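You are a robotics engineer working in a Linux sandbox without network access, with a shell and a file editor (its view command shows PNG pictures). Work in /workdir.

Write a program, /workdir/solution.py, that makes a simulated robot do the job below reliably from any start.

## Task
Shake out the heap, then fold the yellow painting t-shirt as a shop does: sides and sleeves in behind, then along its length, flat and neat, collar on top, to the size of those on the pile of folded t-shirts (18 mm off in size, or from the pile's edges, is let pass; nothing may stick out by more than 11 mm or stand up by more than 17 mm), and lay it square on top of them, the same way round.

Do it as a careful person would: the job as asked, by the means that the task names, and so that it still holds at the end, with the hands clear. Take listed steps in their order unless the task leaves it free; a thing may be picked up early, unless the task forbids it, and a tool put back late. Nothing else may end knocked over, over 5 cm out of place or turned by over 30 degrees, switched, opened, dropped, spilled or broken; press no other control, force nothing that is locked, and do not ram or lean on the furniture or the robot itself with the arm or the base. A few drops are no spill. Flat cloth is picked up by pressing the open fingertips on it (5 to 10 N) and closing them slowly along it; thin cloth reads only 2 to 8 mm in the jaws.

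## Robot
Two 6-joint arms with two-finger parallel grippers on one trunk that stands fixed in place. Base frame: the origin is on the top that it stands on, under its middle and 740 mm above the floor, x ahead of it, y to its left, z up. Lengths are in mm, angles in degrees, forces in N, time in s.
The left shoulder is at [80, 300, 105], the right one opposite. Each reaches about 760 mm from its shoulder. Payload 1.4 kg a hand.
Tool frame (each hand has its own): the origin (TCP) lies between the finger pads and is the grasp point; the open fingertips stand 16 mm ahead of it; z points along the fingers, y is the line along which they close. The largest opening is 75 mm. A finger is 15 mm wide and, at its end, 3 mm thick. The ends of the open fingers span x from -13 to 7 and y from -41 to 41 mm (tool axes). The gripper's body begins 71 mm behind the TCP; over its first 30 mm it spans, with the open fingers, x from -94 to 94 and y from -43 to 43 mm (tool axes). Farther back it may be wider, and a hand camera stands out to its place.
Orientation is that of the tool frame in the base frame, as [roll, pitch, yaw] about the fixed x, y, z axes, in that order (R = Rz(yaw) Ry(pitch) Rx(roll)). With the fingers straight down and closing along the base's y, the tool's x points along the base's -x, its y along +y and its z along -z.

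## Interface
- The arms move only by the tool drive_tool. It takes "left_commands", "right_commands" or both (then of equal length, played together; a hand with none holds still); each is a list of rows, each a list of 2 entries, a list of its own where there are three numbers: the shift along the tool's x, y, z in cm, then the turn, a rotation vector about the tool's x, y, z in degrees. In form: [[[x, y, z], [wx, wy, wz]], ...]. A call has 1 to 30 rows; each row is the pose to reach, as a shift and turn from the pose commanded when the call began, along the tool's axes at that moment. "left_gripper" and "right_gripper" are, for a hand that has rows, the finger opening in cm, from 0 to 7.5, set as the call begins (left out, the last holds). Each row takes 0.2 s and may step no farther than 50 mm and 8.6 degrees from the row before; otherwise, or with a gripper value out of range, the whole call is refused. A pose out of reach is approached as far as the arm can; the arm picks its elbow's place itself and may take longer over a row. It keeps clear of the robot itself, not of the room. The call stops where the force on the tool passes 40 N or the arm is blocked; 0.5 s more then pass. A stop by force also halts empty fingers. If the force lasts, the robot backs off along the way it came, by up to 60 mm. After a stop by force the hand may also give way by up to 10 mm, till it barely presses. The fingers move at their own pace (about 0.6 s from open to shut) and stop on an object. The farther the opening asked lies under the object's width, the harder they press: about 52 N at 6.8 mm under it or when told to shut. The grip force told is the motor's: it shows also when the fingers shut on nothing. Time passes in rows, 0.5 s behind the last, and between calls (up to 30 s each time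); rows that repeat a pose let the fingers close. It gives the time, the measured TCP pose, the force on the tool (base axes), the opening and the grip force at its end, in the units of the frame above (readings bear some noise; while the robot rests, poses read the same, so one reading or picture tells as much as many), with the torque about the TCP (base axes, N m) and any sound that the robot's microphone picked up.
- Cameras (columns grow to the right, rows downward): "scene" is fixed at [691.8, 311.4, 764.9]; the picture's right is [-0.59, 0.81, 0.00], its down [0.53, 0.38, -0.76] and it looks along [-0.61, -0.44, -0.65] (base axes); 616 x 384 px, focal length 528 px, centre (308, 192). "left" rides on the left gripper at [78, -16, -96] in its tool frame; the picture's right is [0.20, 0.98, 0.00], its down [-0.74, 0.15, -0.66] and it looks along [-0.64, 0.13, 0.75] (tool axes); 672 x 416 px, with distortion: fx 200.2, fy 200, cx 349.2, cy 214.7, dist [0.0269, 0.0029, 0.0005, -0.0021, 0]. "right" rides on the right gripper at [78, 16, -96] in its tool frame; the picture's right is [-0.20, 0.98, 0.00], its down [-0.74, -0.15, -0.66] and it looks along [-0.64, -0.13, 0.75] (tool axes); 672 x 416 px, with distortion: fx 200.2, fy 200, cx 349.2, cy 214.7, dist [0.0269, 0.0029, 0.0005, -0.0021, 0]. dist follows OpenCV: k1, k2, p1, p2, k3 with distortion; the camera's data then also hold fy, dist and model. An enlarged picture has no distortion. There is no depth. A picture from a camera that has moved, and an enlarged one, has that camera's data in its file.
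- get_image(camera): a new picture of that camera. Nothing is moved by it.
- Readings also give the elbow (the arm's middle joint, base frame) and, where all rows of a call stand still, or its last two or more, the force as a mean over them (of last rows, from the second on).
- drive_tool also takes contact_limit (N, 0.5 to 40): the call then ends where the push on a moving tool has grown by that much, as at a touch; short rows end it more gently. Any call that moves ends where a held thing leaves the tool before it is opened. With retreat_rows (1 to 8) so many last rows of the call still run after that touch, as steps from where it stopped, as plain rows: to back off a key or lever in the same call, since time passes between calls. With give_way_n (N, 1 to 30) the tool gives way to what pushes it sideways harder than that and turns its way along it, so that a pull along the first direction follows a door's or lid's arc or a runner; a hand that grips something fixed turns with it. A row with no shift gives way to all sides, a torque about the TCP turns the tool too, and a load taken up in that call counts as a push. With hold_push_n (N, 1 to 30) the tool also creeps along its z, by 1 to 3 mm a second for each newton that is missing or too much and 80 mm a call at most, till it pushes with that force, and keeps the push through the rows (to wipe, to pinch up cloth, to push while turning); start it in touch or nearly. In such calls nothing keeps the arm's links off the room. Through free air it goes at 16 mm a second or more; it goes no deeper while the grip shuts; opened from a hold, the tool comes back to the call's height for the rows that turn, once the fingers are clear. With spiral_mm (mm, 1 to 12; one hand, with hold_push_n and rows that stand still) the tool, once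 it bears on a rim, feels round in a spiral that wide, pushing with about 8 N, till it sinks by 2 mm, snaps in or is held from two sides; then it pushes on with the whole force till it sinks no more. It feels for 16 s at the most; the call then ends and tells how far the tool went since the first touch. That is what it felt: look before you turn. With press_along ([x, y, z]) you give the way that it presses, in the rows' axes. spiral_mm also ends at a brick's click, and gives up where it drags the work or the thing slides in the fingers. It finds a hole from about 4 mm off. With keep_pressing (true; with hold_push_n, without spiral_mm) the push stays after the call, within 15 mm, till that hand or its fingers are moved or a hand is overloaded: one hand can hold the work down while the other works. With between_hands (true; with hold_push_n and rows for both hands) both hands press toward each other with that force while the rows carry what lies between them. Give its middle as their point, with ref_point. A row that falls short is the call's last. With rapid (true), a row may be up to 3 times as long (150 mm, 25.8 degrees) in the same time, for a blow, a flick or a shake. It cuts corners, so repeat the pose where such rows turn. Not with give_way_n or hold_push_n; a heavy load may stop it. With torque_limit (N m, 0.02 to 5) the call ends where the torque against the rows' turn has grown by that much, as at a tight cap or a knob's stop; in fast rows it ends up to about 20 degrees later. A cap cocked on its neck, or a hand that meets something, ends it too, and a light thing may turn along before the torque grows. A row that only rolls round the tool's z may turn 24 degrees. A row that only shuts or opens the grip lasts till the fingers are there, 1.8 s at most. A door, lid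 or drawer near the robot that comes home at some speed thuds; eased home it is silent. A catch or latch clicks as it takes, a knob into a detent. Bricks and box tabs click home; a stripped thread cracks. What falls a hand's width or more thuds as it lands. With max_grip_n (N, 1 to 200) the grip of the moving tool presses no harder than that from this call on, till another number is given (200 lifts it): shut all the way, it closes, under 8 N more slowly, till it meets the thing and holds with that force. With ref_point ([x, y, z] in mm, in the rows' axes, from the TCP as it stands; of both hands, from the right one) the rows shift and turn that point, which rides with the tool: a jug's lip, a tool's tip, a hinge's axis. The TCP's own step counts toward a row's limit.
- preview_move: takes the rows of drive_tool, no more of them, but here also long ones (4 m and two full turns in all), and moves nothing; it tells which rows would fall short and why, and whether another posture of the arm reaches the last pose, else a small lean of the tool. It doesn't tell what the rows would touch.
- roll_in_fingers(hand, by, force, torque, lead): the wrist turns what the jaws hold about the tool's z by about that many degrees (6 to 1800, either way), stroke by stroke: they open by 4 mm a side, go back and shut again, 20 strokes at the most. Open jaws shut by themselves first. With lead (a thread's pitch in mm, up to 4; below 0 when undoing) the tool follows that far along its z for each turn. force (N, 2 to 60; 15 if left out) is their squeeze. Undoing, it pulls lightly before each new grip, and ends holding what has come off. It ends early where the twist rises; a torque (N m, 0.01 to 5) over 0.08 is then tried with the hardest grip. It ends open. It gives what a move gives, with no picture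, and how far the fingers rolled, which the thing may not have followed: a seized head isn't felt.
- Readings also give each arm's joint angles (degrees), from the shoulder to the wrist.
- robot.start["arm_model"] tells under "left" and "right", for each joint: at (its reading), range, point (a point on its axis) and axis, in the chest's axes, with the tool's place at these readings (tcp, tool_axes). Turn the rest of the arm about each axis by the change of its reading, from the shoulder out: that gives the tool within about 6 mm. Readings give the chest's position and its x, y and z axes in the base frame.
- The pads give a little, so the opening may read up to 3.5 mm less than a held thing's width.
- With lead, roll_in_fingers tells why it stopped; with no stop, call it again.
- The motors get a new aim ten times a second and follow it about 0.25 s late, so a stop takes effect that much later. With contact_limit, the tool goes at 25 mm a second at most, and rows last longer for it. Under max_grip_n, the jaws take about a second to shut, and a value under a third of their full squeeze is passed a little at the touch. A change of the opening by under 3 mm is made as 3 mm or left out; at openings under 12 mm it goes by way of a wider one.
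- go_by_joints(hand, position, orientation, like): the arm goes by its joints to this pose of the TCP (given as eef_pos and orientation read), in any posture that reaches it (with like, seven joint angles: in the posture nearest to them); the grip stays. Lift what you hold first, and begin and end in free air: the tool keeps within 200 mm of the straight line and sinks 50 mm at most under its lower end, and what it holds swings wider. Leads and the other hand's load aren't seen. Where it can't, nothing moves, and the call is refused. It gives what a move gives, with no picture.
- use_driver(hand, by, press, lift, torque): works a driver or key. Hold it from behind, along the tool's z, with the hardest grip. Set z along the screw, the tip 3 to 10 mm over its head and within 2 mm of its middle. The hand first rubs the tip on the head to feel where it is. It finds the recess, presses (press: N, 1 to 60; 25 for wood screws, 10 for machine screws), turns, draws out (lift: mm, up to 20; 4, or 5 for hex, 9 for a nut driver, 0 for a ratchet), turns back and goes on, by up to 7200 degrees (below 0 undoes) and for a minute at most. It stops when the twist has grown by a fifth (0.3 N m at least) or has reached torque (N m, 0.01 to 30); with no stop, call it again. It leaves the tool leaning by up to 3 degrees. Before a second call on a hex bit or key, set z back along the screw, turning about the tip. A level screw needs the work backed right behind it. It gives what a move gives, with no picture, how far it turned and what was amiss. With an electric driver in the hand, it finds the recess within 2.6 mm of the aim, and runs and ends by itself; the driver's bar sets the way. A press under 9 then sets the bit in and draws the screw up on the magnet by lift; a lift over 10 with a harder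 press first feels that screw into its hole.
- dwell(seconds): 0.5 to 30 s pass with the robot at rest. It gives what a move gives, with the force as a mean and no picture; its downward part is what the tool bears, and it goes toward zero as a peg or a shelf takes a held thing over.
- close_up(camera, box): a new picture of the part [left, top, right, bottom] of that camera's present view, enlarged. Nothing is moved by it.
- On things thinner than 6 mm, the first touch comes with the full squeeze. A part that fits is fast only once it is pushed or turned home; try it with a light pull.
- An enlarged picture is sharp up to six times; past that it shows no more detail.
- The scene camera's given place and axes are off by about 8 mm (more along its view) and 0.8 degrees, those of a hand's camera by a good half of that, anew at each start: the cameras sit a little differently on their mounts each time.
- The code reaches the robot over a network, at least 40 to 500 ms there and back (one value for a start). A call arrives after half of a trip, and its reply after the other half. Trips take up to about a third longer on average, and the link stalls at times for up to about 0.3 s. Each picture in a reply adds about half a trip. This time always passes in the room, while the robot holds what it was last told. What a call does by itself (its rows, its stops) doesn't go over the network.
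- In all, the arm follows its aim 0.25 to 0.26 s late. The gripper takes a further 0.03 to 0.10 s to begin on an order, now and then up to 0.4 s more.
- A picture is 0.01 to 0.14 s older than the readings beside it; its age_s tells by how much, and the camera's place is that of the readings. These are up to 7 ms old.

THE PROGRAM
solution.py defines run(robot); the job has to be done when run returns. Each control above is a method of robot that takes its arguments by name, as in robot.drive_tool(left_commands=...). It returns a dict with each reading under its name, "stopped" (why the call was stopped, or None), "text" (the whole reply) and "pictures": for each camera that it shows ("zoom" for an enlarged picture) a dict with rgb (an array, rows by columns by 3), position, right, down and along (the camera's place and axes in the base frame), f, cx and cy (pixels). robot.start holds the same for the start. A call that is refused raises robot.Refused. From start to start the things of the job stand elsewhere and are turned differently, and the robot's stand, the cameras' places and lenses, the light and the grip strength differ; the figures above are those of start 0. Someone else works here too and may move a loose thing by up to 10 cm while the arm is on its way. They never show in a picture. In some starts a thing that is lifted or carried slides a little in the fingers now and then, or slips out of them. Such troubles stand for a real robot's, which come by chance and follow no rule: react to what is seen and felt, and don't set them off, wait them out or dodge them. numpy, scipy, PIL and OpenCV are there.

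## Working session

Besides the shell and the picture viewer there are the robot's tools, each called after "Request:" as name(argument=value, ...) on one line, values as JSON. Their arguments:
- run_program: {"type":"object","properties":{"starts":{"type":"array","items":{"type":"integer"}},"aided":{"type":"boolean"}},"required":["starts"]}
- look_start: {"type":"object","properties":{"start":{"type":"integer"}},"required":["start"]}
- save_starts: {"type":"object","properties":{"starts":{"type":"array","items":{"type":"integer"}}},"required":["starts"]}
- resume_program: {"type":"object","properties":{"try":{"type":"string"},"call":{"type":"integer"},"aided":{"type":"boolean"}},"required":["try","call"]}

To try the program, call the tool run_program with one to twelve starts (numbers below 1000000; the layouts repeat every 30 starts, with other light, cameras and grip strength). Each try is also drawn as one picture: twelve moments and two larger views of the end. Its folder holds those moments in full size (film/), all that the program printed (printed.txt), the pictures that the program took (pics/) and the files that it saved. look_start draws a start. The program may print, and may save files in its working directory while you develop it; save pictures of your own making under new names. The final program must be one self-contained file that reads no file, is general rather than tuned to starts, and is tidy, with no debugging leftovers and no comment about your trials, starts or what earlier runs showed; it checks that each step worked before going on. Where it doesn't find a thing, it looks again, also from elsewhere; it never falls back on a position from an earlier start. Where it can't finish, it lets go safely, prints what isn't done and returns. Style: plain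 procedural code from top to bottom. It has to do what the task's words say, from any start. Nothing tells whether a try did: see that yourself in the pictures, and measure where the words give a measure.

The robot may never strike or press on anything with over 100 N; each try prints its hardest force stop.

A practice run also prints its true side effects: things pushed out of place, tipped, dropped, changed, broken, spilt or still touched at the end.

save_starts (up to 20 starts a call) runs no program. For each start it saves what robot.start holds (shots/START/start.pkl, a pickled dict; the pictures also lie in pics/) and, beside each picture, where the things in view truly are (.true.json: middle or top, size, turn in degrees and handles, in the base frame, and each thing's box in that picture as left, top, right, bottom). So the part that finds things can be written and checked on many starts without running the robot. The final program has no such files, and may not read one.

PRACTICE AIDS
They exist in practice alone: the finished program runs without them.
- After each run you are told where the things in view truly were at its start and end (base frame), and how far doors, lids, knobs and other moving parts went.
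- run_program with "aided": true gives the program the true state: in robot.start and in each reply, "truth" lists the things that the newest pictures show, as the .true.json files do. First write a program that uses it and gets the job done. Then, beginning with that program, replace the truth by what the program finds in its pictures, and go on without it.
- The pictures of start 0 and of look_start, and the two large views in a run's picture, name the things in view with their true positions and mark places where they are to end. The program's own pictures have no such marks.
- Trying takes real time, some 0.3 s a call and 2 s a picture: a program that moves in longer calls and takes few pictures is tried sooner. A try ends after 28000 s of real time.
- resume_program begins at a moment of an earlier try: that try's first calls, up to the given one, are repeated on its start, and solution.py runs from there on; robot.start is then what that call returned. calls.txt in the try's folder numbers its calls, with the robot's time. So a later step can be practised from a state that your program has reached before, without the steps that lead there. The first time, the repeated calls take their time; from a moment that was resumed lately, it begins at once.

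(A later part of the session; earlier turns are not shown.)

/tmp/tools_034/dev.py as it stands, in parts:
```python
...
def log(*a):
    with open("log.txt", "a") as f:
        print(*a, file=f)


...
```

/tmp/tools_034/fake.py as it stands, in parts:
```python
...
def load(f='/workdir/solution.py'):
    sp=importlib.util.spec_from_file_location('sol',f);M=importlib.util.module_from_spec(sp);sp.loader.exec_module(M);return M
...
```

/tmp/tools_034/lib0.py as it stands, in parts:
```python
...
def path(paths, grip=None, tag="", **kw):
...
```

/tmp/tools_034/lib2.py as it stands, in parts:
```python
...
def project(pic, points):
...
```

```bash
cd /workdir; cat > /tmp/pl.py <<'EOF'
import sys,glob,cv2,numpy as np,pickle,re
sys.path.insert(0,'/workdir/tools');import fake
M=fake.load();rows=[]
for s in sys.argv[2:]:
    f=sorted(glob.glob('/workdir/runs/%s_start%s/*_heap.pkl'%(sys.argv[1],s)))[0]
    pics,truth,held=pickle.load(open(f,'rb'))
    x,y=np.meshgrid(np.arange(200,-100,-1.),np.arange(450,-450,-1.),indexing='ij')
    P=np.dstack([x,y,0*x+5])
    ims=[cv2.remap(p['rgb'],*M.project(p,P),cv2.INTER_LINEAR)[...,::-1].copy() for p in pics]
    for im in ims:
        for yy in (300,-300,0): cv2.circle(im,(450-yy,200-80),3,(0,0,255),-1)
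    rows.append(np.hstack(ims));print([p['position'].round() for p in pics])
raw=np.hstack([p['rgb'][...,::-1] for p in pics]);raw=cv2.resize(raw,(1800,int(416*1800/1344)))
cv2.imwrite('/workdir/view/a.png',np.vstack(rows+[raw]))
EOF
python3 /tmp/pl.py 034 150 160 163 172
```

```text
[array([271., 171., 534.]), array([ 287., -157.,  503.])]
[array([275., 169., 537.]), array([ 301., -156.,  506.])]
[array([278., 176., 534.]), array([ 297., -168.,  508.])]
[array([277., 169., 537.]), array([ 310., -161.,  511.])]
```

View /workdir/view/a.png

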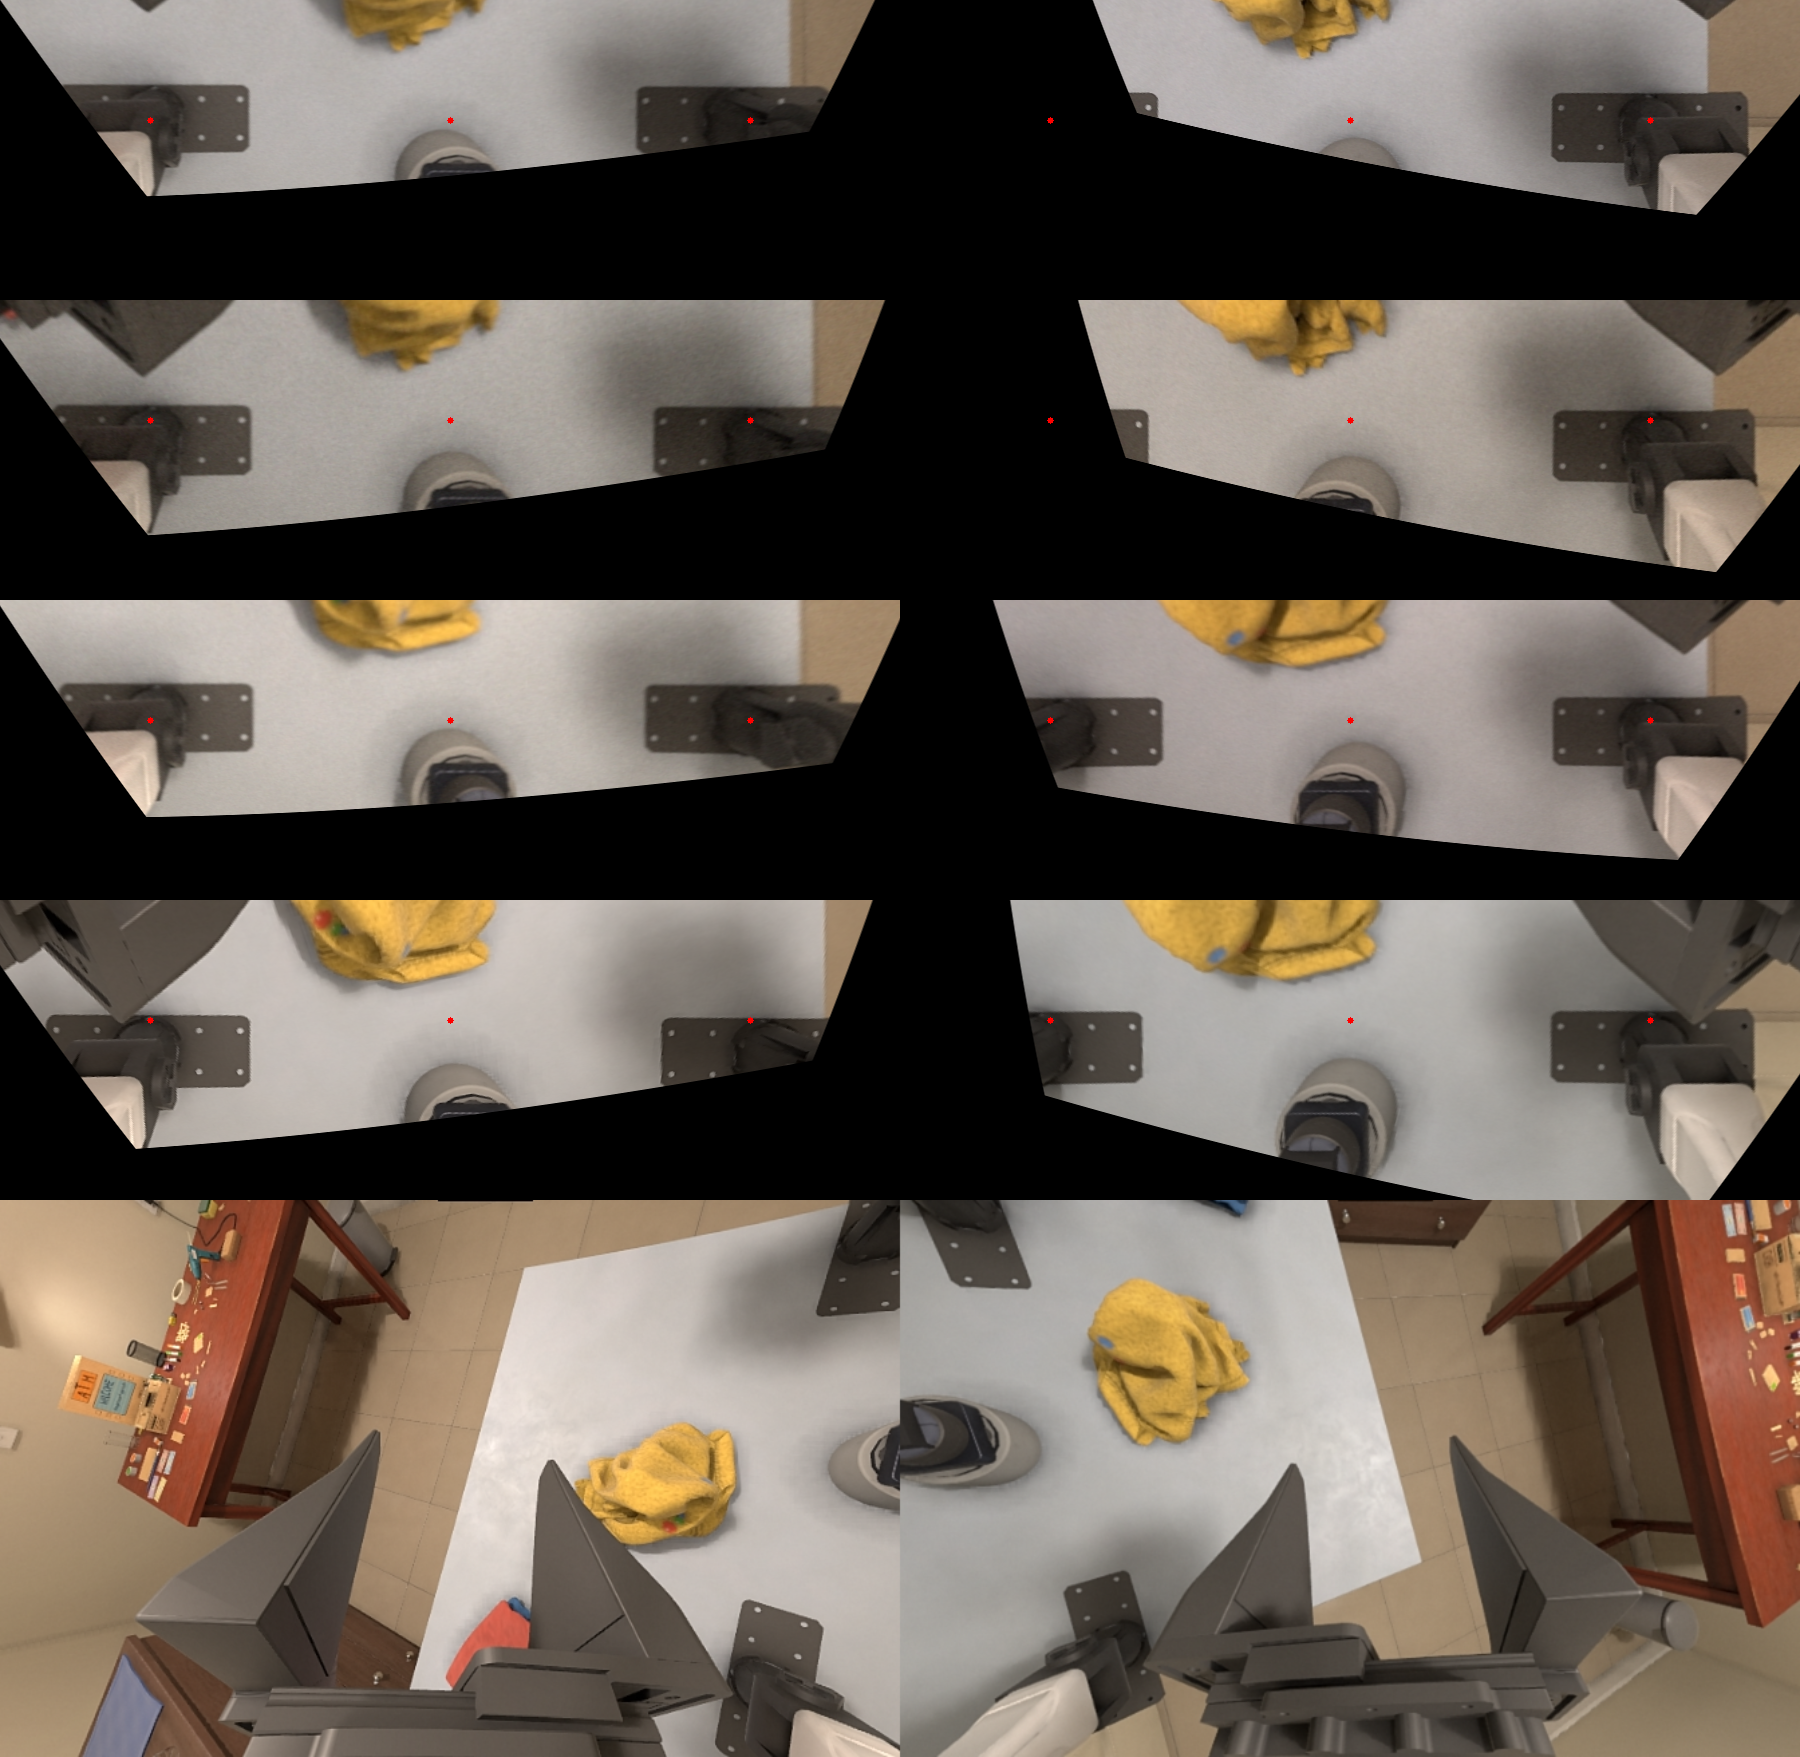

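```bash
cd /workdir; cat > /tmp/pl2.py <<'EOF'
import sys,glob,cv2,numpy as np,pickle,re
sys.path.insert(0,'/workdir/tools');import fake
M=fake.load()
def plate_corner(pic,s,R=45):
    x,y=np.meshgrid(np.arange(-R-30,R+11.),np.arange(-R-10,R+46.),indexing='ij')
    u,v=M.project(pic,np.dstack([95+x,s*(200+y),0*x+3]))
    im=np.log(cv2.remap(pic['rgb'],u,v,cv2.INTER_LINEAR).max(-1)+np.float32(10))
    ok=cv2.remap(np.uint8(~pic['blocked']),u,v,cv2.INTER_NEAREST).astype(np.float32)
    ok=cv2.erode(ok,np.ones((5,5),np.uint8))
    def mean(x0,x1,y0,y1):
        k=np.zeros((41,56),np.float32);k[x0+30:x1+30,y0+10:y1+10]=1
        n=cv2.matchTemplate(ok,k,cv2.TM_CCORR)
        return np.where(n>0.25*k.sum(),cv2.matchTemplate(im*ok,k,cv2.TM_CCORR)/np.maximum(n,1),np.nan)
    front=mean(1,6,6,45)-mean(-4,1,6,45);inner=mean(-30,-5,-5,0)-mean(-30,-5,0,5)
    sc=np.nan_to_num(np.minimum(front,inner)+front+inner,nan=-9)
    i,j=np.unravel_index(sc.argmax(),sc.shape)
    return np.array([i-R+.5,s*(j-R-.5)]),min(front[i,j],inner[i,j])
if __name__=='__main__':
  out=[]
  for d in sorted(glob.glob('/workdir/runs/03[0-4]_start*')):
    try: log=open(d+'/log.txt').read()
    except Exception: continue
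    off=[np.array(t.strip('[] ').split(),float) for t in re.findall(r'offsets \w+ (.*)',log)]
    if len(off)!=2: continue
    for f in sorted(glob.glob(d+'/[0-9][0-9]_*.pkl')):
        name=f.split('/')[-1][3:-4]
        if name not in('heap','one','corners','in','top','side','body','sleeve','sides','length'): continue
        pics,truth,held=pickle.load(open(f,'rb'))
        for k,p in enumerate(pics):
            r=[plate_corner(p,s) for s in (1,-1)]
            out.append(dict(d=d[-12:],name=name,k=k,off=off[k],pos=p['position'],axes=p['axes'],e=np.array([a[0] for a in r]),q=np.array([a[1] for a in r]),f=f))
  pickle.dump(out,open('/tmp/plates.pkl','wb'));print(len(out))
EOF
time python3 /tmp/pl2.py; cat > /tmp/pl3.py <<'EOF'
import pickle,numpy as np
o=pickle.load(open('/tmp/plates.pkl','rb'))
for d in sorted({a['d'] for a in o})[-14:]:
    for k in (0,1):
        for close in (0,1):
            r=[a for a in o if a['d']==d and a['k']==k and (a['name'] in('sides','length'))==close]
            if not r: continue
            e=np.array([a['e'].ravel() for a in r]);q=np.array([a['q'] for a in r])
            print(d,k,'CL' if close else 'OV',len(r),np.median(e,0),'sd',(1.48*np.median(np.abs(e-np.median(e,0)),0)).round(1),'q',np.nanmedian(q,0).round(2),np.nanmin(q,0).round(2),r[0]['off'][:4],np.median([a['pos'] for a in r],0).round())
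EOF
python3 /tmp/pl3.py
```

```text
1646
033_start141 0 OV 20 [-4.5  5.5 -6.  -2.5] sd [0.  0.7 0.7 1.5] q [0.58 0.59] [0.56 0.58] [-0.   3.  -0.1  2.1] [281. 173. 539.]
033_start141 1 OV 20 [-6.5  1.5 -5.5 -4.5] sd [1.5 1.5 1.5 1.5] q [0.63 0.56] [0.59 0.52] [1.2 3.3 1.7 2.5] [ 306. -167.  513.]
033_start144 0 OV 10 [-0.5  2.5 -2.5 -5. ] sd [0.7 3.  0.7 3.7] q [0.54 0.56] [0.53 0.54] [ 0.5  2.5 -0.4  2.5] [280. 171. 539.]
033_start144 0 CL 2 [  0.    4.5 -26.5  43. ] sd [0.7 0.  1.5 0.7] q [0.55 0.01] [0.54 0.01] [ 0.5  2.5 -0.4  2.5] [310. 139. 431.]
033_start144 1 OV 10 [ 2.5 -0.5  2.5  2. ] sd [0. 3. 0. 3.] q [0.59 0.51] [0.57 0.49] [ 0.3 -1.6  1.4  2. ] [ 296. -161.  505.]
033_start144 1 CL 2 [-44.5 -45.5   3.5   0.5] sd [0. 0. 0. 0.] q [ nan 0.54] [ nan 0.53] [ 0.3 -1.6  1.4  2. ] [ 306. -211.  429.]
034_start150 0 OV 26 [18.5 -2.  17.5  8.5] sd [0.  0.7 1.5 0. ] q [0.52 0.53] [0.51 0.52] [-0.2 -3.3 -1.   0.9] [270. 168. 533.]
034_start150 1 OV 26 [12.5 -0.5 12.5  3.5] sd [1.5 1.5 0.7 0. ] q [0.64 0.54] [0.62 0.53] [ 0.3 -3.3  1.7 -2. ] [ 288. -153.  502.]
034_start153 0 OV 18 [-7.5 12.5 -8.  -0.5] sd [0.  0.  0.7 0. ] q [0.52 0.52] [0.51 0.5 ] [-0.4  4.4 -1.   3.9] [283. 172. 539.]
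034_start153 0 CL 2 [ -5.   11.  -33.5  26.5] sd [0.7 0.7 5.9 0. ] q [0.52 0.01] [0.52 0.01] [-0.4  4.4 -1.   3.9] [319. 136. 434.]
034_start153 1 OV 18 [0.  0.5 1.5 3.5] sd [0.7 1.5 0.7 1.5] q [0.64 0.55] [0.59 0.51] [-0.1 -0.8 -0.8  4. ] [ 298. -169.  509.]
034_start153 1 CL 2 [ 0.5 -2.   1.   4. ] sd [0.  2.2 0.7 0.7] q [0.5  0.56] [0.37 0.56] [-0.1 -0.8 -0.8  4. ] [ 308. -217.  432.]
034_start156 0 OV 17 [-0.5  8.5 -0.5  3.5] sd [1.5 1.5 1.5 1.5] q [0.61 0.61] [0.59 0.6 ] [0.1 2.6 0.7 3.9] [278. 168. 537.]
034_start156 0 CL 2 [  0.    7.5 -23.5  45.5] sd [0.7 0.  0.  0. ] q [0.6  0.01] [0.6  0.01] [0.1 2.6 0.7 3.9] [313. 135. 432.]
034_start156 1 OV 17 [-3.5  7.5 -2.5 -0.5] sd [1.5 1.5 0.  1.5] q [0.62 0.53] [0.61 0.52] [0.6 1.  1.9 0.6] [ 302. -161.  509.]
034_start156 1 CL 2 [-33.5 -44.5  -1.   -0.5] sd [16.3  1.5  0.7  0. ] q [0.01 0.55] [0.01 0.54] [0.6 1.  1.9 0.6] [ 313. -208.  431.]
034_start158 0 OV 26 [12.5 -0.5 10.5  6.5] sd [0.  1.5 1.5 3. ] q [0.54 0.56] [0.53 0.54] [-0.1 -3.4 -0.8  2.5] [267. 168. 532.]
034_start158 0 CL 1 [  9.5   0.5 -44.5  35.5] sd [0. 0. 0. 0.] q [0.55 0.01] [0.55 0.01] [-0.1 -3.4 -0.8  2.5] [306. 133. 433.]
034_start158 1 OV 26 [7.  1.5 7.5 2.5] sd [1.5 1.5 1.5 1.5] q [0.58 0.5 ] [0.57 0.48] [-0.  -1.6 -0.6 -1.3] [ 293. -162.  505.]
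034_start158 1 CL 1 [-44.5 -45.5   7.5   3.5] sd [0. 0. 0. 0.] q [ nan 0.52] [ nan 0.52] [-0.  -1.6 -0.6 -1.3] [ 303. -202.  428.]
034_start160 0 OV 18 [-2.5  2.5 -3.5 -2.5] sd [0.  0.7 1.5 1.5] q [0.5  0.51] [0.48 0.49] [ 0.2 -0.6  0.2 -0.4] [277. 170. 535.]
034_start160 0 CL 2 [ -1.5   3.  -28.   43. ] sd [0.  0.7 8.1 0.7] q [0.49 0.01] [0.49 0.01] [ 0.2 -0.6  0.2 -0.4] [311. 136. 431.]
034_start160 1 OV 18 [-4.5  1.5 -5.5 -5.5] sd [0.7 1.5 0.  1.5] q [0.61 0.53] [0.61 0.51] [ 0.6  2.5  2.3 -2.6] [ 299. -157.  507.]
034_start160 1 CL 2 [-44.5 -45.5  -3.   -5.5] sd [0.  0.  0.7 0. ] q [ nan 0.54] [ nan 0.54] [ 0.6  2.5  2.3 -2.6] [ 312. -205.  429.]
034_start162 0 OV 11 [ 1.5  0.5  0.5 -3.5] sd [0.  1.5 1.5 1.5] q [0.58 0.6 ] [0.57 0.59] [-0.1  0.9 -0.2 -1.1] [281. 173. 539.]
034_start162 0 CL 2 [ 0.   5.  -1.5  1.5] sd [0.7 0.7 0.  1.5] q [0.58 0.36] [0.57 0.28] [-0.1  0.9 -0.2 -1.1] [315. 141. 433.]
034_start162 1 OV 11 [ 0.5 -0.5  2.5  2.5] sd [0.  1.5 0.  1.5] q [0.59 0.52] [0.57 0.52] [-0.2  2.5 -0.6  3.3] [ 306. -165.  511.]
034_start162 1 CL 2 [  3.  -10.5   3.5  -4.5] sd [0.7 0.  0.  0. ] q [0.6  0.54] [0.6  0.53] [-0.2  2.5 -0.6  3.3] [ 316. -218.  434.]
034_start163 0 OV 24 [13.5 -5.5 12.5  0.5] sd [1.5 0.  1.5 1.5] q [0.47 0.47] [0.46 0.45] [-0.9 -0.4 -3.1  1.5] [270. 172. 535.]
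034_start163 0 CL 2 [12.  -4.5 10.5  6. ] sd [0.7 0.  0.  0.7] q [0.48 0.53] [0.47 0.52] [-0.9 -0.4 -3.1  1.5] [302. 137. 435.]
034_start163 1 OV 24 [12.5 -7.5 14.5 -0.5] sd [3.  1.5 0.7 1.5] q [0.56 0.5 ] [0.54 0.49] [-0.9  1.2 -3.1 -0.8] [ 304. -166.  508.]
034_start163 1 CL 2 [ 12.5 -13.5  13.5  -2.5] sd [0. 0. 0. 0.] q [0.59 0.52] [0.58 0.51] [-0.9  1.2 -3.1 -0.8] [ 313. -215.  433.]
034_start165 0 OV 23 [-3.5 -2.5 -5.5 -5.5] sd [1.5 1.5 1.5 1.5] q [0.56 0.59] [0.55 0.54] [ 0.5  1.5  1.  -1.1] [283. 167. 538.]
034_start165 0 CL 4 [-3.  -2.  -2.5 20.5] sd [ 0.7  0.7 36.3 11.8] q [0.58 0.01] [0.57 0.01] [ 0.5  1.5  1.  -1.1] [320. 131. 433.]
034_start165 1 OV 23 [-1.5 -8.5 -2.5 -8.5] sd [1.5 1.5 1.5 0. ] q [0.64 0.57] [0.63 0.54] [-0.4  4.7 -0.7 -3. ] [ 302. -162.  510.]
034_start165 1 CL 4 [-29.  -37.   -2.5 -11.5] sd [11.8  5.9  0.   0. ] q [0.01 0.59] [0.01 0.58] [-0.4  4.7 -0.7 -3. ] [ 310. -212.  432.]
034_start166 0 OV 15 [10.5 -3.5  9.5  3.5] sd [0.  0.  1.5 0. ] q [0.57 0.59] [0.56 0.58] [-0.7 -1.3 -2.2 -1. ] [276. 172. 535.]
034_start166 0 CL 2 [ 7.5 -1.5  6.5  6. ] sd [0.  0.  0.  0.7] q [0.58 0.59] [0.57 0.59] [-0.7 -1.3 -2.2 -1. ] [312. 137. 432.]
034_start166 1 OV 15 [ 9.5 -5.5 10.5  0.5] sd [1.5 1.5 0.  0. ] q [0.6  0.53] [0.59 0.52] [ 0.3 -0.7  0.3  1.3] [ 299. -163.  508.]
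034_start166 1 CL 2 [  8.5 -34.5  10.   -1.5] sd [0.  0.  0.7 0. ] q [0.   0.54] [0.   0.53] [ 0.3 -0.7  0.3  1.3] [ 308. -210.  431.]
034_start167 0 OV 18 [-7.5  6.5 -8.  -5.5] sd [1.5 1.5 0.7 1.5] q [0.55 0.57] [0.53 0.56] [1.  1.7 2.6 0.1] [281. 172. 539.]
034_start167 0 CL 3 [ -4.5   5.5 -30.5  39.5] sd [0. 0. 3. 3.] q [0.56 0.01] [0.56 0.01] [1.  1.7 2.6 0.1] [317. 136. 432.]
034_start167 1 OV 18 [-0.5 -2.  -0.5 -2.5] sd [1.5 2.2 1.5 1.5] q [0.63 0.56] [0.62 0.54] [-0.7  1.9 -3.3 -3. ] [ 296. -173.  507.]
034_start167 1 CL 3 [ -9.5 -34.5   0.5  -4.5] sd [4.4 1.5 0.  0. ] q [0.   0.56] [0.   0.56] [-0.7  1.9 -3.3 -3. ] [ 302. -221.  429.]
034_start169 0 OV 19 [4.5 0.5 2.5 1.5] sd [0.  1.5 1.5 0. ] q [0.61 0.61] [0.59 0.59] [-0.1 -2.  -0.5 -0.5] [276. 175. 535.]
034_start169 0 CL 2 [ 2.5  1.5 -1.5 10.5] sd [0.  0.  0.  4.4] q [0.6  0.02] [0.59 0.  ] [-0.1 -2.  -0.5 -0.5] [312. 140. 432.]
034_start169 1 OV 19 [ 1.5 -2.5  2.5 -3.5] sd [1.5 1.5 0.  1.5] q [0.54 0.48] [0.53 0.46] [-0.2  1.2 -0.9  1.5] [ 299. -170.  510.]
034_start169 1 CL 2 [  0. -16.   3.  -4.] sd [0.7 0.7 0.7 0.7] q [0.01 0.5 ] [0.01 0.5 ] [-0.2  1.2 -0.9  1.5] [ 312. -217.  431.]
034_start172 0 OV 22 [ -9.5   7.5 -12.5  -6.5] sd [1.5 1.5 1.5 1.5] q [0.61 0.64] [0.59 0.62] [0.2 0.9 0.1 0.5] [280. 176. 538.]
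034_start172 0 CL 2 [-6.5  6.5 11.  35. ] sd [0.  0.  3.7 0.7] q [0.61 0.01] [0.61 0.01] [0.2 0.9 0.1 0.5] [316. 141. 435.]
034_start172 1 OV 22 [-10.5   2.5  -9.5  -8.5] sd [1.5 1.5 1.5 1.5] q [0.61 0.54] [0.59 0.53] [0.9 2.9 1.8 3.5] [ 307. -168.  512.]
034_start172 1 CL 2 [-21.  -28.5  -7.   -7. ] sd [28.9 25.2  0.7  0.7] q [0.01 0.56] [0.   0.55] [0.9 2.9 1.8 3.5] [ 319. -215.  432.]
real	0m13.554s
user	0m11.275s
sys	0m1.328s
/tmp/pl3.py:9: RuntimeWarning: All-NaN slice encountered
  print(d,k,'CL' if close else 'OV',len(r),np.median(e,0),'sd',(1.48*np.median(np.abs(e-np.median(e,0)),0)).round(1),'q',np.nanmedian(q,0).round(2),np.nanmin(q,0).round(2),r[0]['off'][:4],np.median([a['pos'] for a in r],0).round())
```

```bash
cd /workdir; cat > /tmp/pl4.py <<'EOF'
import pickle,numpy as np,re,glob
np.set_printoptions(linewidth=200,precision=2,suppress=True)
o=pickle.load(open('/tmp/plates.pkl','rb'))
rows={}
for d in sorted({a['d'] for a in o}):
    row={}
    for k in (0,1):
        r=[a for a in o if a['d']==d and a['k']==k and a['name'] not in('sides','length') and np.all(a['q']>.3) and a['pos'][2]>480]
        if not r: break
        e=np.mean([a['e'] for a in r],0);pos=np.mean([a['pos'] for a in r],0)
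        true=np.array([[95,200],[95,-200.]]);seen=true+e
        sc=(seen[0,1]-seen[1,1])/400
        truepos=np.r_[true.mean(0)-(seen.mean(0)-pos[:2])/sc,3+(pos[2]-3)/sc]
        row[k]=dict(err=truepos-pos,yaw=np.degrees((e[0,0]-e[1,0])/400),off=r[0]['off'],pos=pos)
    else:
        log=open(glob.glob('/workdir/runs/*'+d)[0]+'/log.txt').read()
        m=re.findall(r'^PILE \[(.*?)\] (\S+) \[(.*?)\] true \(\[(.*?)\], (.*?)\)',log,re.M)
        if m:
            a=m[min(1,len(m)-1)];row['pile']=np.r_[np.array(a[0].split(),float)-np.array(a[3].split(','),float)[:2],np.array(a[2].split(),float).mean()]
        f=re.findall(r"^floor \{'left': (?:np.float64\()?([-\d.]+)\)?, 'right': (?:np.float64\()?([-\d.]+)",log,re.M)
        if f: row['floor']=np.array(f[-1],float)
        rows[d]=row
pickle.dump(rows,open('/tmp/plrows.pkl','wb'))
for d,r in rows.items(): print(d,r[0]['err'].round(),r[1]['err'].round(),'yaw',np.round([r[0]['yaw'],r[1]['yaw']],1),r[0]['off'][:4],r[1]['off'][:4],'pile',r.get('pile'),'floor',r.get('floor'))
for k in (0,1):
    E=np.array([r[k]['err'] for r in rows.values()]);X=np.array([np.r_[r[k]['off'][:4],1] for r in rows.values()])
    c=np.linalg.lstsq(X,E,rcond=None)[0];print(k,'mean',E.mean(0),'sd',E.std(0),'resid',(E-X@c).std(0));print(c.T)
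    for r,e in zip(rows.values(),E-X@c): r[k]['res']=e
A=np.array([np.r_[r[0]['err'],r[1]['err'],r['pile'],r['floor']] for r in rows.values() if 'pile' in r and 'floor' in r]);print(len(A),A.std(0));print(np.corrcoef(A.T))
A=np.array([np.r_[r[0]['res'],r[1]['res']] for r in rows.values()]);print(np.corrcoef(A.T))
EOF
python3 /tmp/pl4.py
```

```text
Traceback (most recent call last):
  File "/tmp/pl4.py", line 16, in <module>
    log=open(glob.glob('/workdir/runs/*'+d)[0]+'/log.txt').read()
             ~~~~~~~~~~~~~~~~~~~~~~~~~~~~~~^^^
IndexError: list index out of range
```

```bash
cd /workdir; sed -i "s#glob.glob('/workdir/runs/\*'+d)\[0\]#'/workdir/runs/'+d.strip('/')#" /tmp/pl4.py; python3 /tmp/pl4.py
```

```text
/031_start65 [  3.  -3. -10.] [ 1.  3. -5.] yaw [0.2 0.1] [0.  2.5 0.2 0.8] [ 0.1  1.7 -0.2 -0.8] pile [ -4.  10. 217.] floor None
/031_start68 [-10.  -2.   9.] [-11.   1.  -0.] yaw [ 0.  -0.2] [-0.6 -3.2 -0.7  3. ] [ 0.1 -1.8 -0.7 -1. ] pile [  5.   -6.  209.7] floor None
/031_start69 [  4.  -0. -11.] [-3.  1.  9.] yaw [ 0.2 -0.1] [-0.5  2.6 -2.5 -0.7] [-0.  -0.8 -0.8  2.4] pile [-10.   -3.  217.5] floor [ 1.97 -3.25]
/031_start70 [-5. -0.  1.] [ -2.   6. -10.] yaw [0.2 0.1] [-0.1 -0.5  0.1 -0.2] [ 0.9  2.4  2.4 -2.3] pile [  3.    2.  216.4] floor [-0.59  6.84]
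/031_start73 [-6. -6.  5.] [-8. -0.  9.] yaw [ 0.2 -0.2] [-0.9 -0.3 -3.3  1.5] [-0.6  1.  -2.9 -0.5] pile [  0.    6.  213.4] floor None
/031_start75 [  2.  -3. -10.] [  2.   4. -13.] yaw [0.2 0.1] [ 0.4  1.4  1.  -1.2] [-0.2  4.7 -0.5 -2.8] pile [ -4.    3.  218.6] floor None
/031_start76 [-11.  -0.  10.] [-6. -6.  1.] yaw [ 0.1 -0.1] [-0.5 -1.4 -2.2 -1.1] [ 0.2 -0.8  0.5  1.6] pile [  4.    0.  209.6] floor None
/031_start82 [  3.  -3. -11.] [  6.   3. -12.] yaw [ 0.4 -0.2] [ 0.2  0.7  0.1 -0.1] [0.7 2.7 1.7 3.2] pile [  6.    6.  219.2] floor None
/031_start83 [-2. -2. -3.] [-3. -1.  6.] yaw [ 0.1 -0.2] [-0.2  2.3  0.5  1.7] [-0.5 -1.7 -1.5  1.6] pile [  0.    8.  216.7] floor [ 5.08 -3.27]
/031_start85 [-6.  4. 10.] [ 7.  1. -5.] yaw [ 0.3 -0.2] [-0.3 -2.1 -1.8 -1.9] [-0.4  1.6 -1.   2. ] pile [  5.  -5. 207.] floor None
/031_start86 [-3. -2.  1.] [ 1.  0. -3.] yaw [ 0.2 -0.1] [ 0.   0.1 -0.7  1.2] [ 0.1  2.  -0.  -0.3] pile [  4.    4.  218.4] floor None
/031_start87 [-6.  1. -4.] [-9.  0.  8.] yaw [ 0.2 -0.1] [0.2 1.6 0.3 5.2] [ 0.3 -2.5  0.9 -0.8] pile [  3.    9.  218.3] floor [ 6.25 -0.54]
/032_start60 [-10.   2.   9.] [-6.  4.  1.] yaw [ 0.3 -0.1] [-0.1 -3.2 -1.   1. ] [ 0.5 -3.2  1.5 -1.9] pile [  7.   -7.  215.2] floor None
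/032_start61 [-3. -2.  3.] [-6. -1.  7.] yaw [ 0.3 -0.1] [-0.3  1.1 -0.8 -1.6] [ 1.5 -2.4  3.8  2.9] pile [ -3.    6.  211.3] floor [1.19 6.46]
/032_start62 [-3. -0. -5.] [-6.  1. 12.] yaw [-0.2 -0.1] [0.5 0.2 3.  3.8] [-0.1 -2.5  0.1 -3.6] pile [  0.    0.  218.9] floor None
/032_start63 [-2. -5. -9.] [-3. -1.  4.] yaw [ 0.2 -0.2] [-0.2  4.2 -0.8  3.7] [-0.2 -0.9 -0.8  3.7] pile [  1.   16.  215.4] floor [15.75 11.4 ]
/032_start64 [-7. -3.  3.] [-5. -4.  7.] yaw [ 0.  -0.2] [ 0.4 -2.5  1.9  2.4] [-0.7  0.1 -2.4  1.4] pile [  7.    0.  216.4] floor None
/032_start66 [ -0.  -4. -14.] [-1.  3.  2.] yaw [0.1 0.1] [0.2 2.6 0.6 3.9] [0.4 1.1 1.9 0.3] pile [ -4.  10. 218.] floor [65.82 73.92]
/032_start67 [  2.  -4. -13.] [  5.   1. -20.] yaw [ 0.2 -0.1] [0.4 2.9 0.4 3.5] [1.  2.2 3.1 5.7] pile [  1.    7.  219.6] floor None
/032_start98 [-13.   0.   8.] [-11.  -3.  11.] yaw [ 0.1 -0.3] [-0.3 -3.2 -0.6  2.7] [-0.1 -1.5 -0.7 -1. ] pile [ 12.   -5.  210.1] floor None
032_start106 [-8. -2. 11.] [-2. -2. -1.] yaw [ 0.2 -0.1] [-0.5 -1.3 -2.3 -1.2] [ 0.4 -0.8  0.5  1.3] pile [  3.   3. 209.] floor [-6.09  5.06]
032_start112 [-6. -2. 12.] [-2. -1. -4.] yaw [ 0.3 -0. ] [0.2 1.  0.  0.5] [0.5 3.  1.7 2.9] pile [ -6.    7.  207.9] floor [ 4.24 -0.93]
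032_start116 [-7. -1. -0.] [-8.  3. -4.] yaw [ 0.2 -0.2] [-0.   0.1 -0.7  0.8] [ 0.2  1.9 -0.   0.6] pile [  1.    5.  216.6] floor None
032_start117 [ -2.  -8. -17.] [-5. -2.  9.] yaw [-0. -0.] [-0.   1.4  0.4  4.8] [ 0.6 -2.5  1.   0.2] pile [  2.    6.  220.7] floor [ 6.06 -0.26]
033_start121 [ 3. -3. -4.] [ 3. -1. -2.] yaw [0.2 0. ] [-0.2  1.2 -0.8 -0.9] [ 1.1 -2.4  3.7  2.7] pile [ -3.    2.  217.1] floor [0.1 6.5]
033_start122 [-1. -4. -7.] [-13.   2.   5.] yaw [0.2 0.2] [ 1.3 -0.1  3.3  3. ] [ 0.1 -2.3  0.3 -3.4] pile [  4.    8.  217.3] floor [7.6 3.3]
033_start124 [-5. -0. -0.] [-4. -0.  8.] yaw [ 0.1 -0.2] [ 0.6 -2.4  1.8  1.9] [-0.7  0.3 -2.5  1.6] pile [  6.  -4. 218.] floor [-3.9 -5.6]
033_start125 [-2. -3. -6.] [-4.  2. -2.] yaw [ 0.2 -0.1] [0.3 2.5 0.4 0.7] [ 0.   1.5 -0.3 -0.4] pile [ -3.   10.  215.1] floor [ 9.3 -0.3]
033_start127 [ 3. -4. -7.] [ 4.  2. -5.] yaw [ 0.2 -0.1] [0.1 2.9 0.3 3.7] [0.9 2.2 3.1 5.3] pile [ -4.  10. 215.] floor [11.3  2.6]
033_start129 [  3.  -5. -16.] [4. 1. 0.] yaw [ 0.2 -0. ] [-0.4  2.8 -2.5 -0.5] [-0.1 -0.8 -0.7  2.1] pile [ -7.    4.  219.2] floor [ 1.5 -3. ]
033_start131 [-8.  3.  6.] [ -1.   3. -11.] yaw [0.4 0.1] [ 0.6 -2.5  0.4 -3.9] [ 0.8  1.5  2.7 -0.6] pile [  7.   -5.  214.7] floor [-7.1  7.6]
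033_start134 [ 0. -5. -9.] [2. 0. 5.] yaw [ 0.2 -0.1] [ 0.6 -0.2  0.5  1. ] [-0.9  2.4 -2.1  4.2] pile [ -1.    1.  216.8] floor [ 1.9 -7.4]
033_start138 [-0. -4. -4.] [ 1.  1. -9.] yaw [0.1 0. ] [ 0.6 -2.6  2.2 -1.2] [ 0.8  1.3  2.1 -0.7] pile [  3.   -9.  217.5] floor [-2.8  4.5]
033_start140 [-2.  1. -6.] [-4.  3.  5.] yaw [-0.  -0.1] [ 0.6 -1.8  2.1  0.3] [ 0.  -0.6 -0.7 -0.2] pile [  1.   -8.  215.4] floor [-1.5 -0.4]
033_start141 [  2.  -3. -10.] [ 3.  3. -8.] yaw [ 0.2 -0.2] [-0.   3.  -0.1  2.1] [1.2 3.3 1.7 2.5] pile [  0.    7.  221.1] floor None
033_start144 [-1. -2. -9.] [-2. -1.  3.] yaw [0.3 0. ] [ 0.5  2.5 -0.4  2.5] [ 0.3 -1.6  1.4  2. ] pile [  1.    8.  218.6] floor [8.1 2.9]
034_start150 [-14.   1.  15.] [-11.  -3.   5.] yaw [ 0.2 -0.1] [-0.2 -3.3 -1.   0.9] [ 0.3 -3.3  1.7 -2. ] pile [  8.    1.  209.4] floor None
034_start153 [  2. -11. -17.] [ 1. -4.  4.] yaw [ 0.1 -0.2] [-0.4  4.4 -1.   3.9] [-0.1 -0.8 -0.8  4. ] pile [ -7.   13.  217.3] floor [14.7 -1.6]
034_start156 [-2. -8. -6.] [ -1.  -1. -10.] yaw [ 0.1 -0.1] [0.1 2.6 0.7 3.9] [0.6 1.  1.9 0.6] pile [ -1.   13.  215.6] floor [10.   4.6]
034_start158 [-10.  -1.   9.] [-7. -2.  1.] yaw [ 0.3 -0.1] [-0.1 -3.4 -0.8  2.5] [-0.  -1.6 -0.6 -1.3] pile [  9.   -4.  209.4] floor None
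034_start160 [ 0. -2. -7.] [ 1.  4. -9.] yaw [0.2 0.1] [ 0.2 -0.6  0.2 -0.4] [ 0.6  2.5  2.3 -2.6] pile [  1.   -4.  217.5] floor [-0.5  7.4]
034_start162 [-3. -1. -7.] [-0. -1.  3.] yaw [ 0.2 -0.2] [-0.1  0.9 -0.2 -1.1] [-0.2  2.5 -0.6  3.3] pile [  3.    0.  217.2] floor [ 2.7 -4.8]
034_start163 [-13.   5.   8.] [-8.  1.  9.] yaw [ 0.2 -0.1] [-0.9 -0.4 -3.1  1.5] [-0.9  1.2 -3.1 -0.8] pile [ 12.    5.  215.5] floor [-2.1 -6.2]
034_start165 [ 3.  2. -5.] [1. 8. 0.] yaw [0.2 0.1] [ 0.5  1.5  1.  -1.1] [-0.4  4.7 -0.7 -3. ] pile [ -6.   -1.  217.7] floor [5.  1.2]
034_start166 [-7.  3.  9.] [-6.  0.  8.] yaw [ 0.1 -0.1] [-0.7 -1.3 -2.2 -1. ] [ 0.3 -0.7  0.3  1.3] pile [  4.   -3.  210.3] floor [-5.3  2.4]
034_start167 [  2.  -5. -16.] [ 0.  2. -0.] yaw [ 0.  -0.1] [1.  1.7 2.6 0.1] [-0.7  1.9 -3.3 -3. ] pile [ -1.   6. 220.] floor [ 9.9 -6.1]
034_start169 [-3.  0.  0.] [-3.  3. -0.] yaw [ 0.2 -0.2] [-0.1 -2.  -0.5 -0.5] [-0.2  1.2 -0.9  1.5] pile [ -1.  -13.  215.7] floor [-0.8 -2.2]
034_start172 [  4.  -6. -18.] [  3.   6. -14.] yaw [ 0.4 -0.1] [0.2 0.9 0.1 0.5] [0.9 2.9 1.8 3.5] pile [  4.    0.  220.5] floor [ 3.2 -1.8]
0 mean [-2.99 -2.03 -2.75] sd [4.91 3.11 8.94] resid [2.67 2.41 5.02]
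[[ 1.23  1.81  0.91 -0.78 -2.62]
 [ 0.67 -0.69 -0.44 -0.38 -1.53]
 [-4.48 -2.99 -0.91 -0.02 -1.81]]
1 mean [-2.4   0.77 -0.12] sd [4.73 2.71 7.45] resid [3.05 1.88 4.18]
[[-2.67  1.34  1.29  0.74 -3.34]
 [ 0.92  0.8   0.14 -0.49  0.57]
 [-3.96 -2.31 -1.09  0.1   1.76]]
31 [ 4.02  3.39  8.17  3.83  2.65  6.64  4.62  6.88  2.99 12.46 13.73]
[[ 1.   -0.56 -0.79  0.62  0.21 -0.2  -0.68  0.06  0.55  0.28  0.05]
 [-0.56  1.    0.66 -0.34  0.39  0.15  0.4  -0.51 -0.3  -0.36 -0.07]
 [-0.79  0.66  1.   -0.37 -0.04 -0.02  0.38 -0.26 -0.82 -0.44 -0.1 ]
 [ 0.62 -0.34 -0.37  1.    0.22 -0.56 -0.42 -0.13  0.24  0.05  0.02]
 [ 0.21  0.39 -0.04  0.22  1.   -0.48  0.05 -0.39  0.23  0.01  0.14]
 [-0.2   0.15 -0.02 -0.56 -0.48  1.   -0.01  0.14  0.01  0.06 -0.12]
 [-0.68  0.4   0.38 -0.42  0.05 -0.01  1.   -0.21  0.   -0.34 -0.13]
 [ 0.06 -0.51 -0.26 -0.13 -0.39  0.14 -0.21  1.   -0.    0.52  0.21]
 [ 0.55 -0.3  -0.82  0.24  0.23  0.01  0.   -0.    1.    0.23  0.  ]
 [ 0.28 -0.36 -0.44  0.05  0.01  0.06 -0.34  0.52  0.23  1.    0.84]
 [ 0.05 -0.07 -0.1   0.02  0.14 -0.12 -0.13  0.21  0.    0.84  1.  ]]
[[ 1.   -0.38 -0.72  0.47  0.38 -0.12]
 [-0.38  1.    0.38 -0.15  0.33  0.29]
 [-0.72  0.38  1.   -0.42 -0.32  0.15]
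 [ 0.47 -0.15 -0.42  1.    0.2  -0.36]
 [ 0.38  0.33 -0.32  0.2   1.   -0.05]
 [-0.12  0.29  0.15 -0.36 -0.05  1.  ]]
```

```bash
cd /workdir; cat tools/transl.py | head -60; cat tools/fake.py | head -60; ls runs/034_start150/pics | head -30; ls runs/034_start150/pics | wc -l; cat runs/034_start150/pics/000_left.json; head -12 runs/034_start150/calls.txt | cut -c1-200
```

```text
import sys;sys.path.insert(0,'/workdir/tools')
from manh import *
from scipy.optimize import least_squares
np.set_printoptions(precision=1,suppress=True,linewidth=200)
def ortho(pic,c,A,z,x0=620,y0=650,nx=330,ny=550,res=2.):
    X,Y=np.meshgrid(x0-res*np.arange(nx),y0-res*np.arange(ny),indexing='ij')
    d=(np.stack([X,Y,0*X+z],-1)-c)@A;zz=np.maximum(d[...,2],1e-3);x=d[...,0]/zz;y=d[...,1]/zz
    k=pic.get('dist',np.zeros(5));r2=np.minimum(x*x+y*y,50);g=1+k[0]*r2+k[1]*r2*r2
    xd=x*g+2*k[2]*x*y+k[3]*(r2+2*x*x);yd=y*g+k[2]*(r2+2*y*y)+2*k[3]*x*y
    return cv2.remap(pic['rgb'],(pic['cx']-.5+pic['f']*xd).clip(-9,999).astype('f4'),(pic['cy']-.5+pic.get('fy',pic['f'])*yd).clip(-9,999).astype('f4'),1)
A=pickle.load(open('/workdir/view/manh.pkl','rb'))
out=[]
for st in [3,0,17]:
    am,rec=pickle.load(open(f'/workdir/runs/007_start{st}/rec.pkl','rb'));begin(Fake(st))
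    t=[x for x in rec[0]['truth'] if 'red' in x['name']][0]
    row=[]
    for i in [15,16,17]:
        r=rec[i];R=Rot.from_rotvec(A[st][i]['w']).as_matrix();p=r['pose'][0]
        c=p+R@(r['pic']['position']-p)
        im=ortho(r['pic'],c,R@axes_of(r['pic']),38,560,600,400,420,1.).copy()
        box=cv2.boxPoints(((600-t['centre'][1],560-t['centre'][0]),(215,244),90-t['yaw']))
        cv2.polylines(im,[box.round().astype('i4')],True,(0,255,0),1);row.append(im)
    out.append(np.hstack(row))
cv2.imwrite('/workdir/view/a.png',np.vstack(out)[:,:,::-1])
"""Kinematic stand-in for the robot, only to catch slips in the code before a real try."""
import pickle,numpy as np,sys,importlib.util,os
from scipy.spatial.transform import Rotation as Rot
class Refused(Exception):pass
class Fake:
    Refused=Refused
    def __init__(s,M,n):
        s.M=M;s.k=0;s.pk=[];s.start=pickle.load(open(f'/workdir/shots/{n}/start.pkl','rb'));s.r=dict(s.start)
        import json;s.start['truth']=s.r['truth']=json.load(open(f'/workdir/shots/{n}/pics/000_scene.true.json'))['things']
        s.c={h:(np.array(s.r[h+'_eef_pos']),Rot.from_euler('xyz',s.r[h+'_orientation'],degrees=True).as_matrix()) for h in('left','right')}
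    def drive_tool(s,**k):
        s.r=dict(s.r);lim=3 if k.get('rapid') else 1;n=0
        for h in('left','right'):
            rows=k.get(h+'_commands')
            if rows is None: continue
            assert 1<=len(rows)<=30;n=len(rows)
            p0,R0=s.c[h];pp,RR=p0,R0
            for d,w in rows:
                p=p0+R0@np.array(d)*10;R=R0@Rot.from_rotvec(w,degrees=True).as_matrix()
                if np.linalg.norm(p-pp)>50*lim or np.degrees(Rot.from_matrix(RR.T@R).magnitude())>8.6*lim: raise Refused('step %s %.1f %.1f'%(h,np.linalg.norm(p-pp),np.degrees(Rot.from_matrix(RR.T@R).magnitude())))
                pp,RR=p,R;q,miss=s.M.ik(h,p,R);miss=3-miss
                if miss>3: print('   reach',h,p.round(),round(miss),q.round())
            s.c[h]=(pp,RR);pp=pp.copy();pp[1]-=(8*(1 if h=='left' else -1) if abs(pp[1]+40)>175 and s.r[h+'_opening']<10 and pp[2]>300 else 0);s.r[h+'_eef_pos']=pp.tolist();s.r[h+'_orientation']=Rot.from_matrix(RR).as_euler('xyz',degrees=True).tolist();s.r[h+'_joint angles']=np.insert(q,2,0).tolist()
            if h+'_gripper' in k: s.r[h+'_opening']=max(4,k[h+'_gripper']*10)
        s.r['clock']+=n*.2+.8
        return s.r
    def get_image(s,camera):
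        if s.pk:
            pics,T=pickle.load(open(s.pk[min(s.k//2,len(s.pk)-1)],'rb'))[:2];s.k+=1;s.r['truth']=T;s.pic=pics[camera=='right']
        return dict(s.r,pictures={camera:s.start['pictures'][camera]})
    def close_up(s,camera,box): return dict(s.r,pictures={'zoom':s.start['pictures'][camera]})
    def dwell(s,seconds): return s.r
def load(f='/workdir/solution.py'):
    sp=importlib.util.spec_from_file_location('sol',f);M=importlib.util.module_from_spec(sp);sp.loader.exec_module(M);return M
if __name__=='__main__':
    for n in sys.argv[1:]:
        os.makedirs(f'/tmp/f_start{n}',exist_ok=True);os.chdir(f'/tmp/f_start{n}');os.system('rm -f *')
        M=load();F=Fake(M,int(n)%30);
        if os.environ.get('PK'):
            import glob;files=sorted(f for f in glob.glob(os.environ['PK']+'/*.pkl') if 'zoom' not in f)
            def photo(h): F.pk=files;F.get_image(h);M.S['last']['truth']=F.r['truth'];return F.pic
            M.photo=photo
        M.run(F);print(n,'clock',F.r['clock'])
000_left.json
000_left.png
000_right.json
000_right.png
000_scene.json
000_scene.png
002_left.json
002_left.png
003_right.json
003_right.png
005_left.json
005_left.png
006_right.json
006_right.png
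009_left.json
009_left.png
010_right.json
010_right.png
013_left.json
013_left.png
016_left.json
016_left.png
018_left.json
018_left.png
019_right.json
019_right.png
034_left.json
034_left.png
035_right.json
035_right.png
126
{"position": [320.1, 282.1, 231.1], "right": [-0.2058, 0.9786, -0.0006], "down": [0.741, 0.1563, 0.653], "along": [0.6392, 0.134, -0.7573], "f": 200.2, "cx": 349.2, "cy": 214.7, "fy": 200.0, "dist": [0.0269, 0.0029, 0.0005, -0.0021, 0], "model": "radial", "age_s": 0.037}1 2.1 s drive_tool
2 2.2 s get_image
3 2.4 s get_image
4 4.6 s drive_tool
5 4.7 s get_image
6 5.0 s get_image
7 7.3 s drive_tool
8 7.4 s get_image
9 7.7 s get_image
10 9.9 s drive_tool
11 11.8 s drive_tool
12 11.9 s get_image
```

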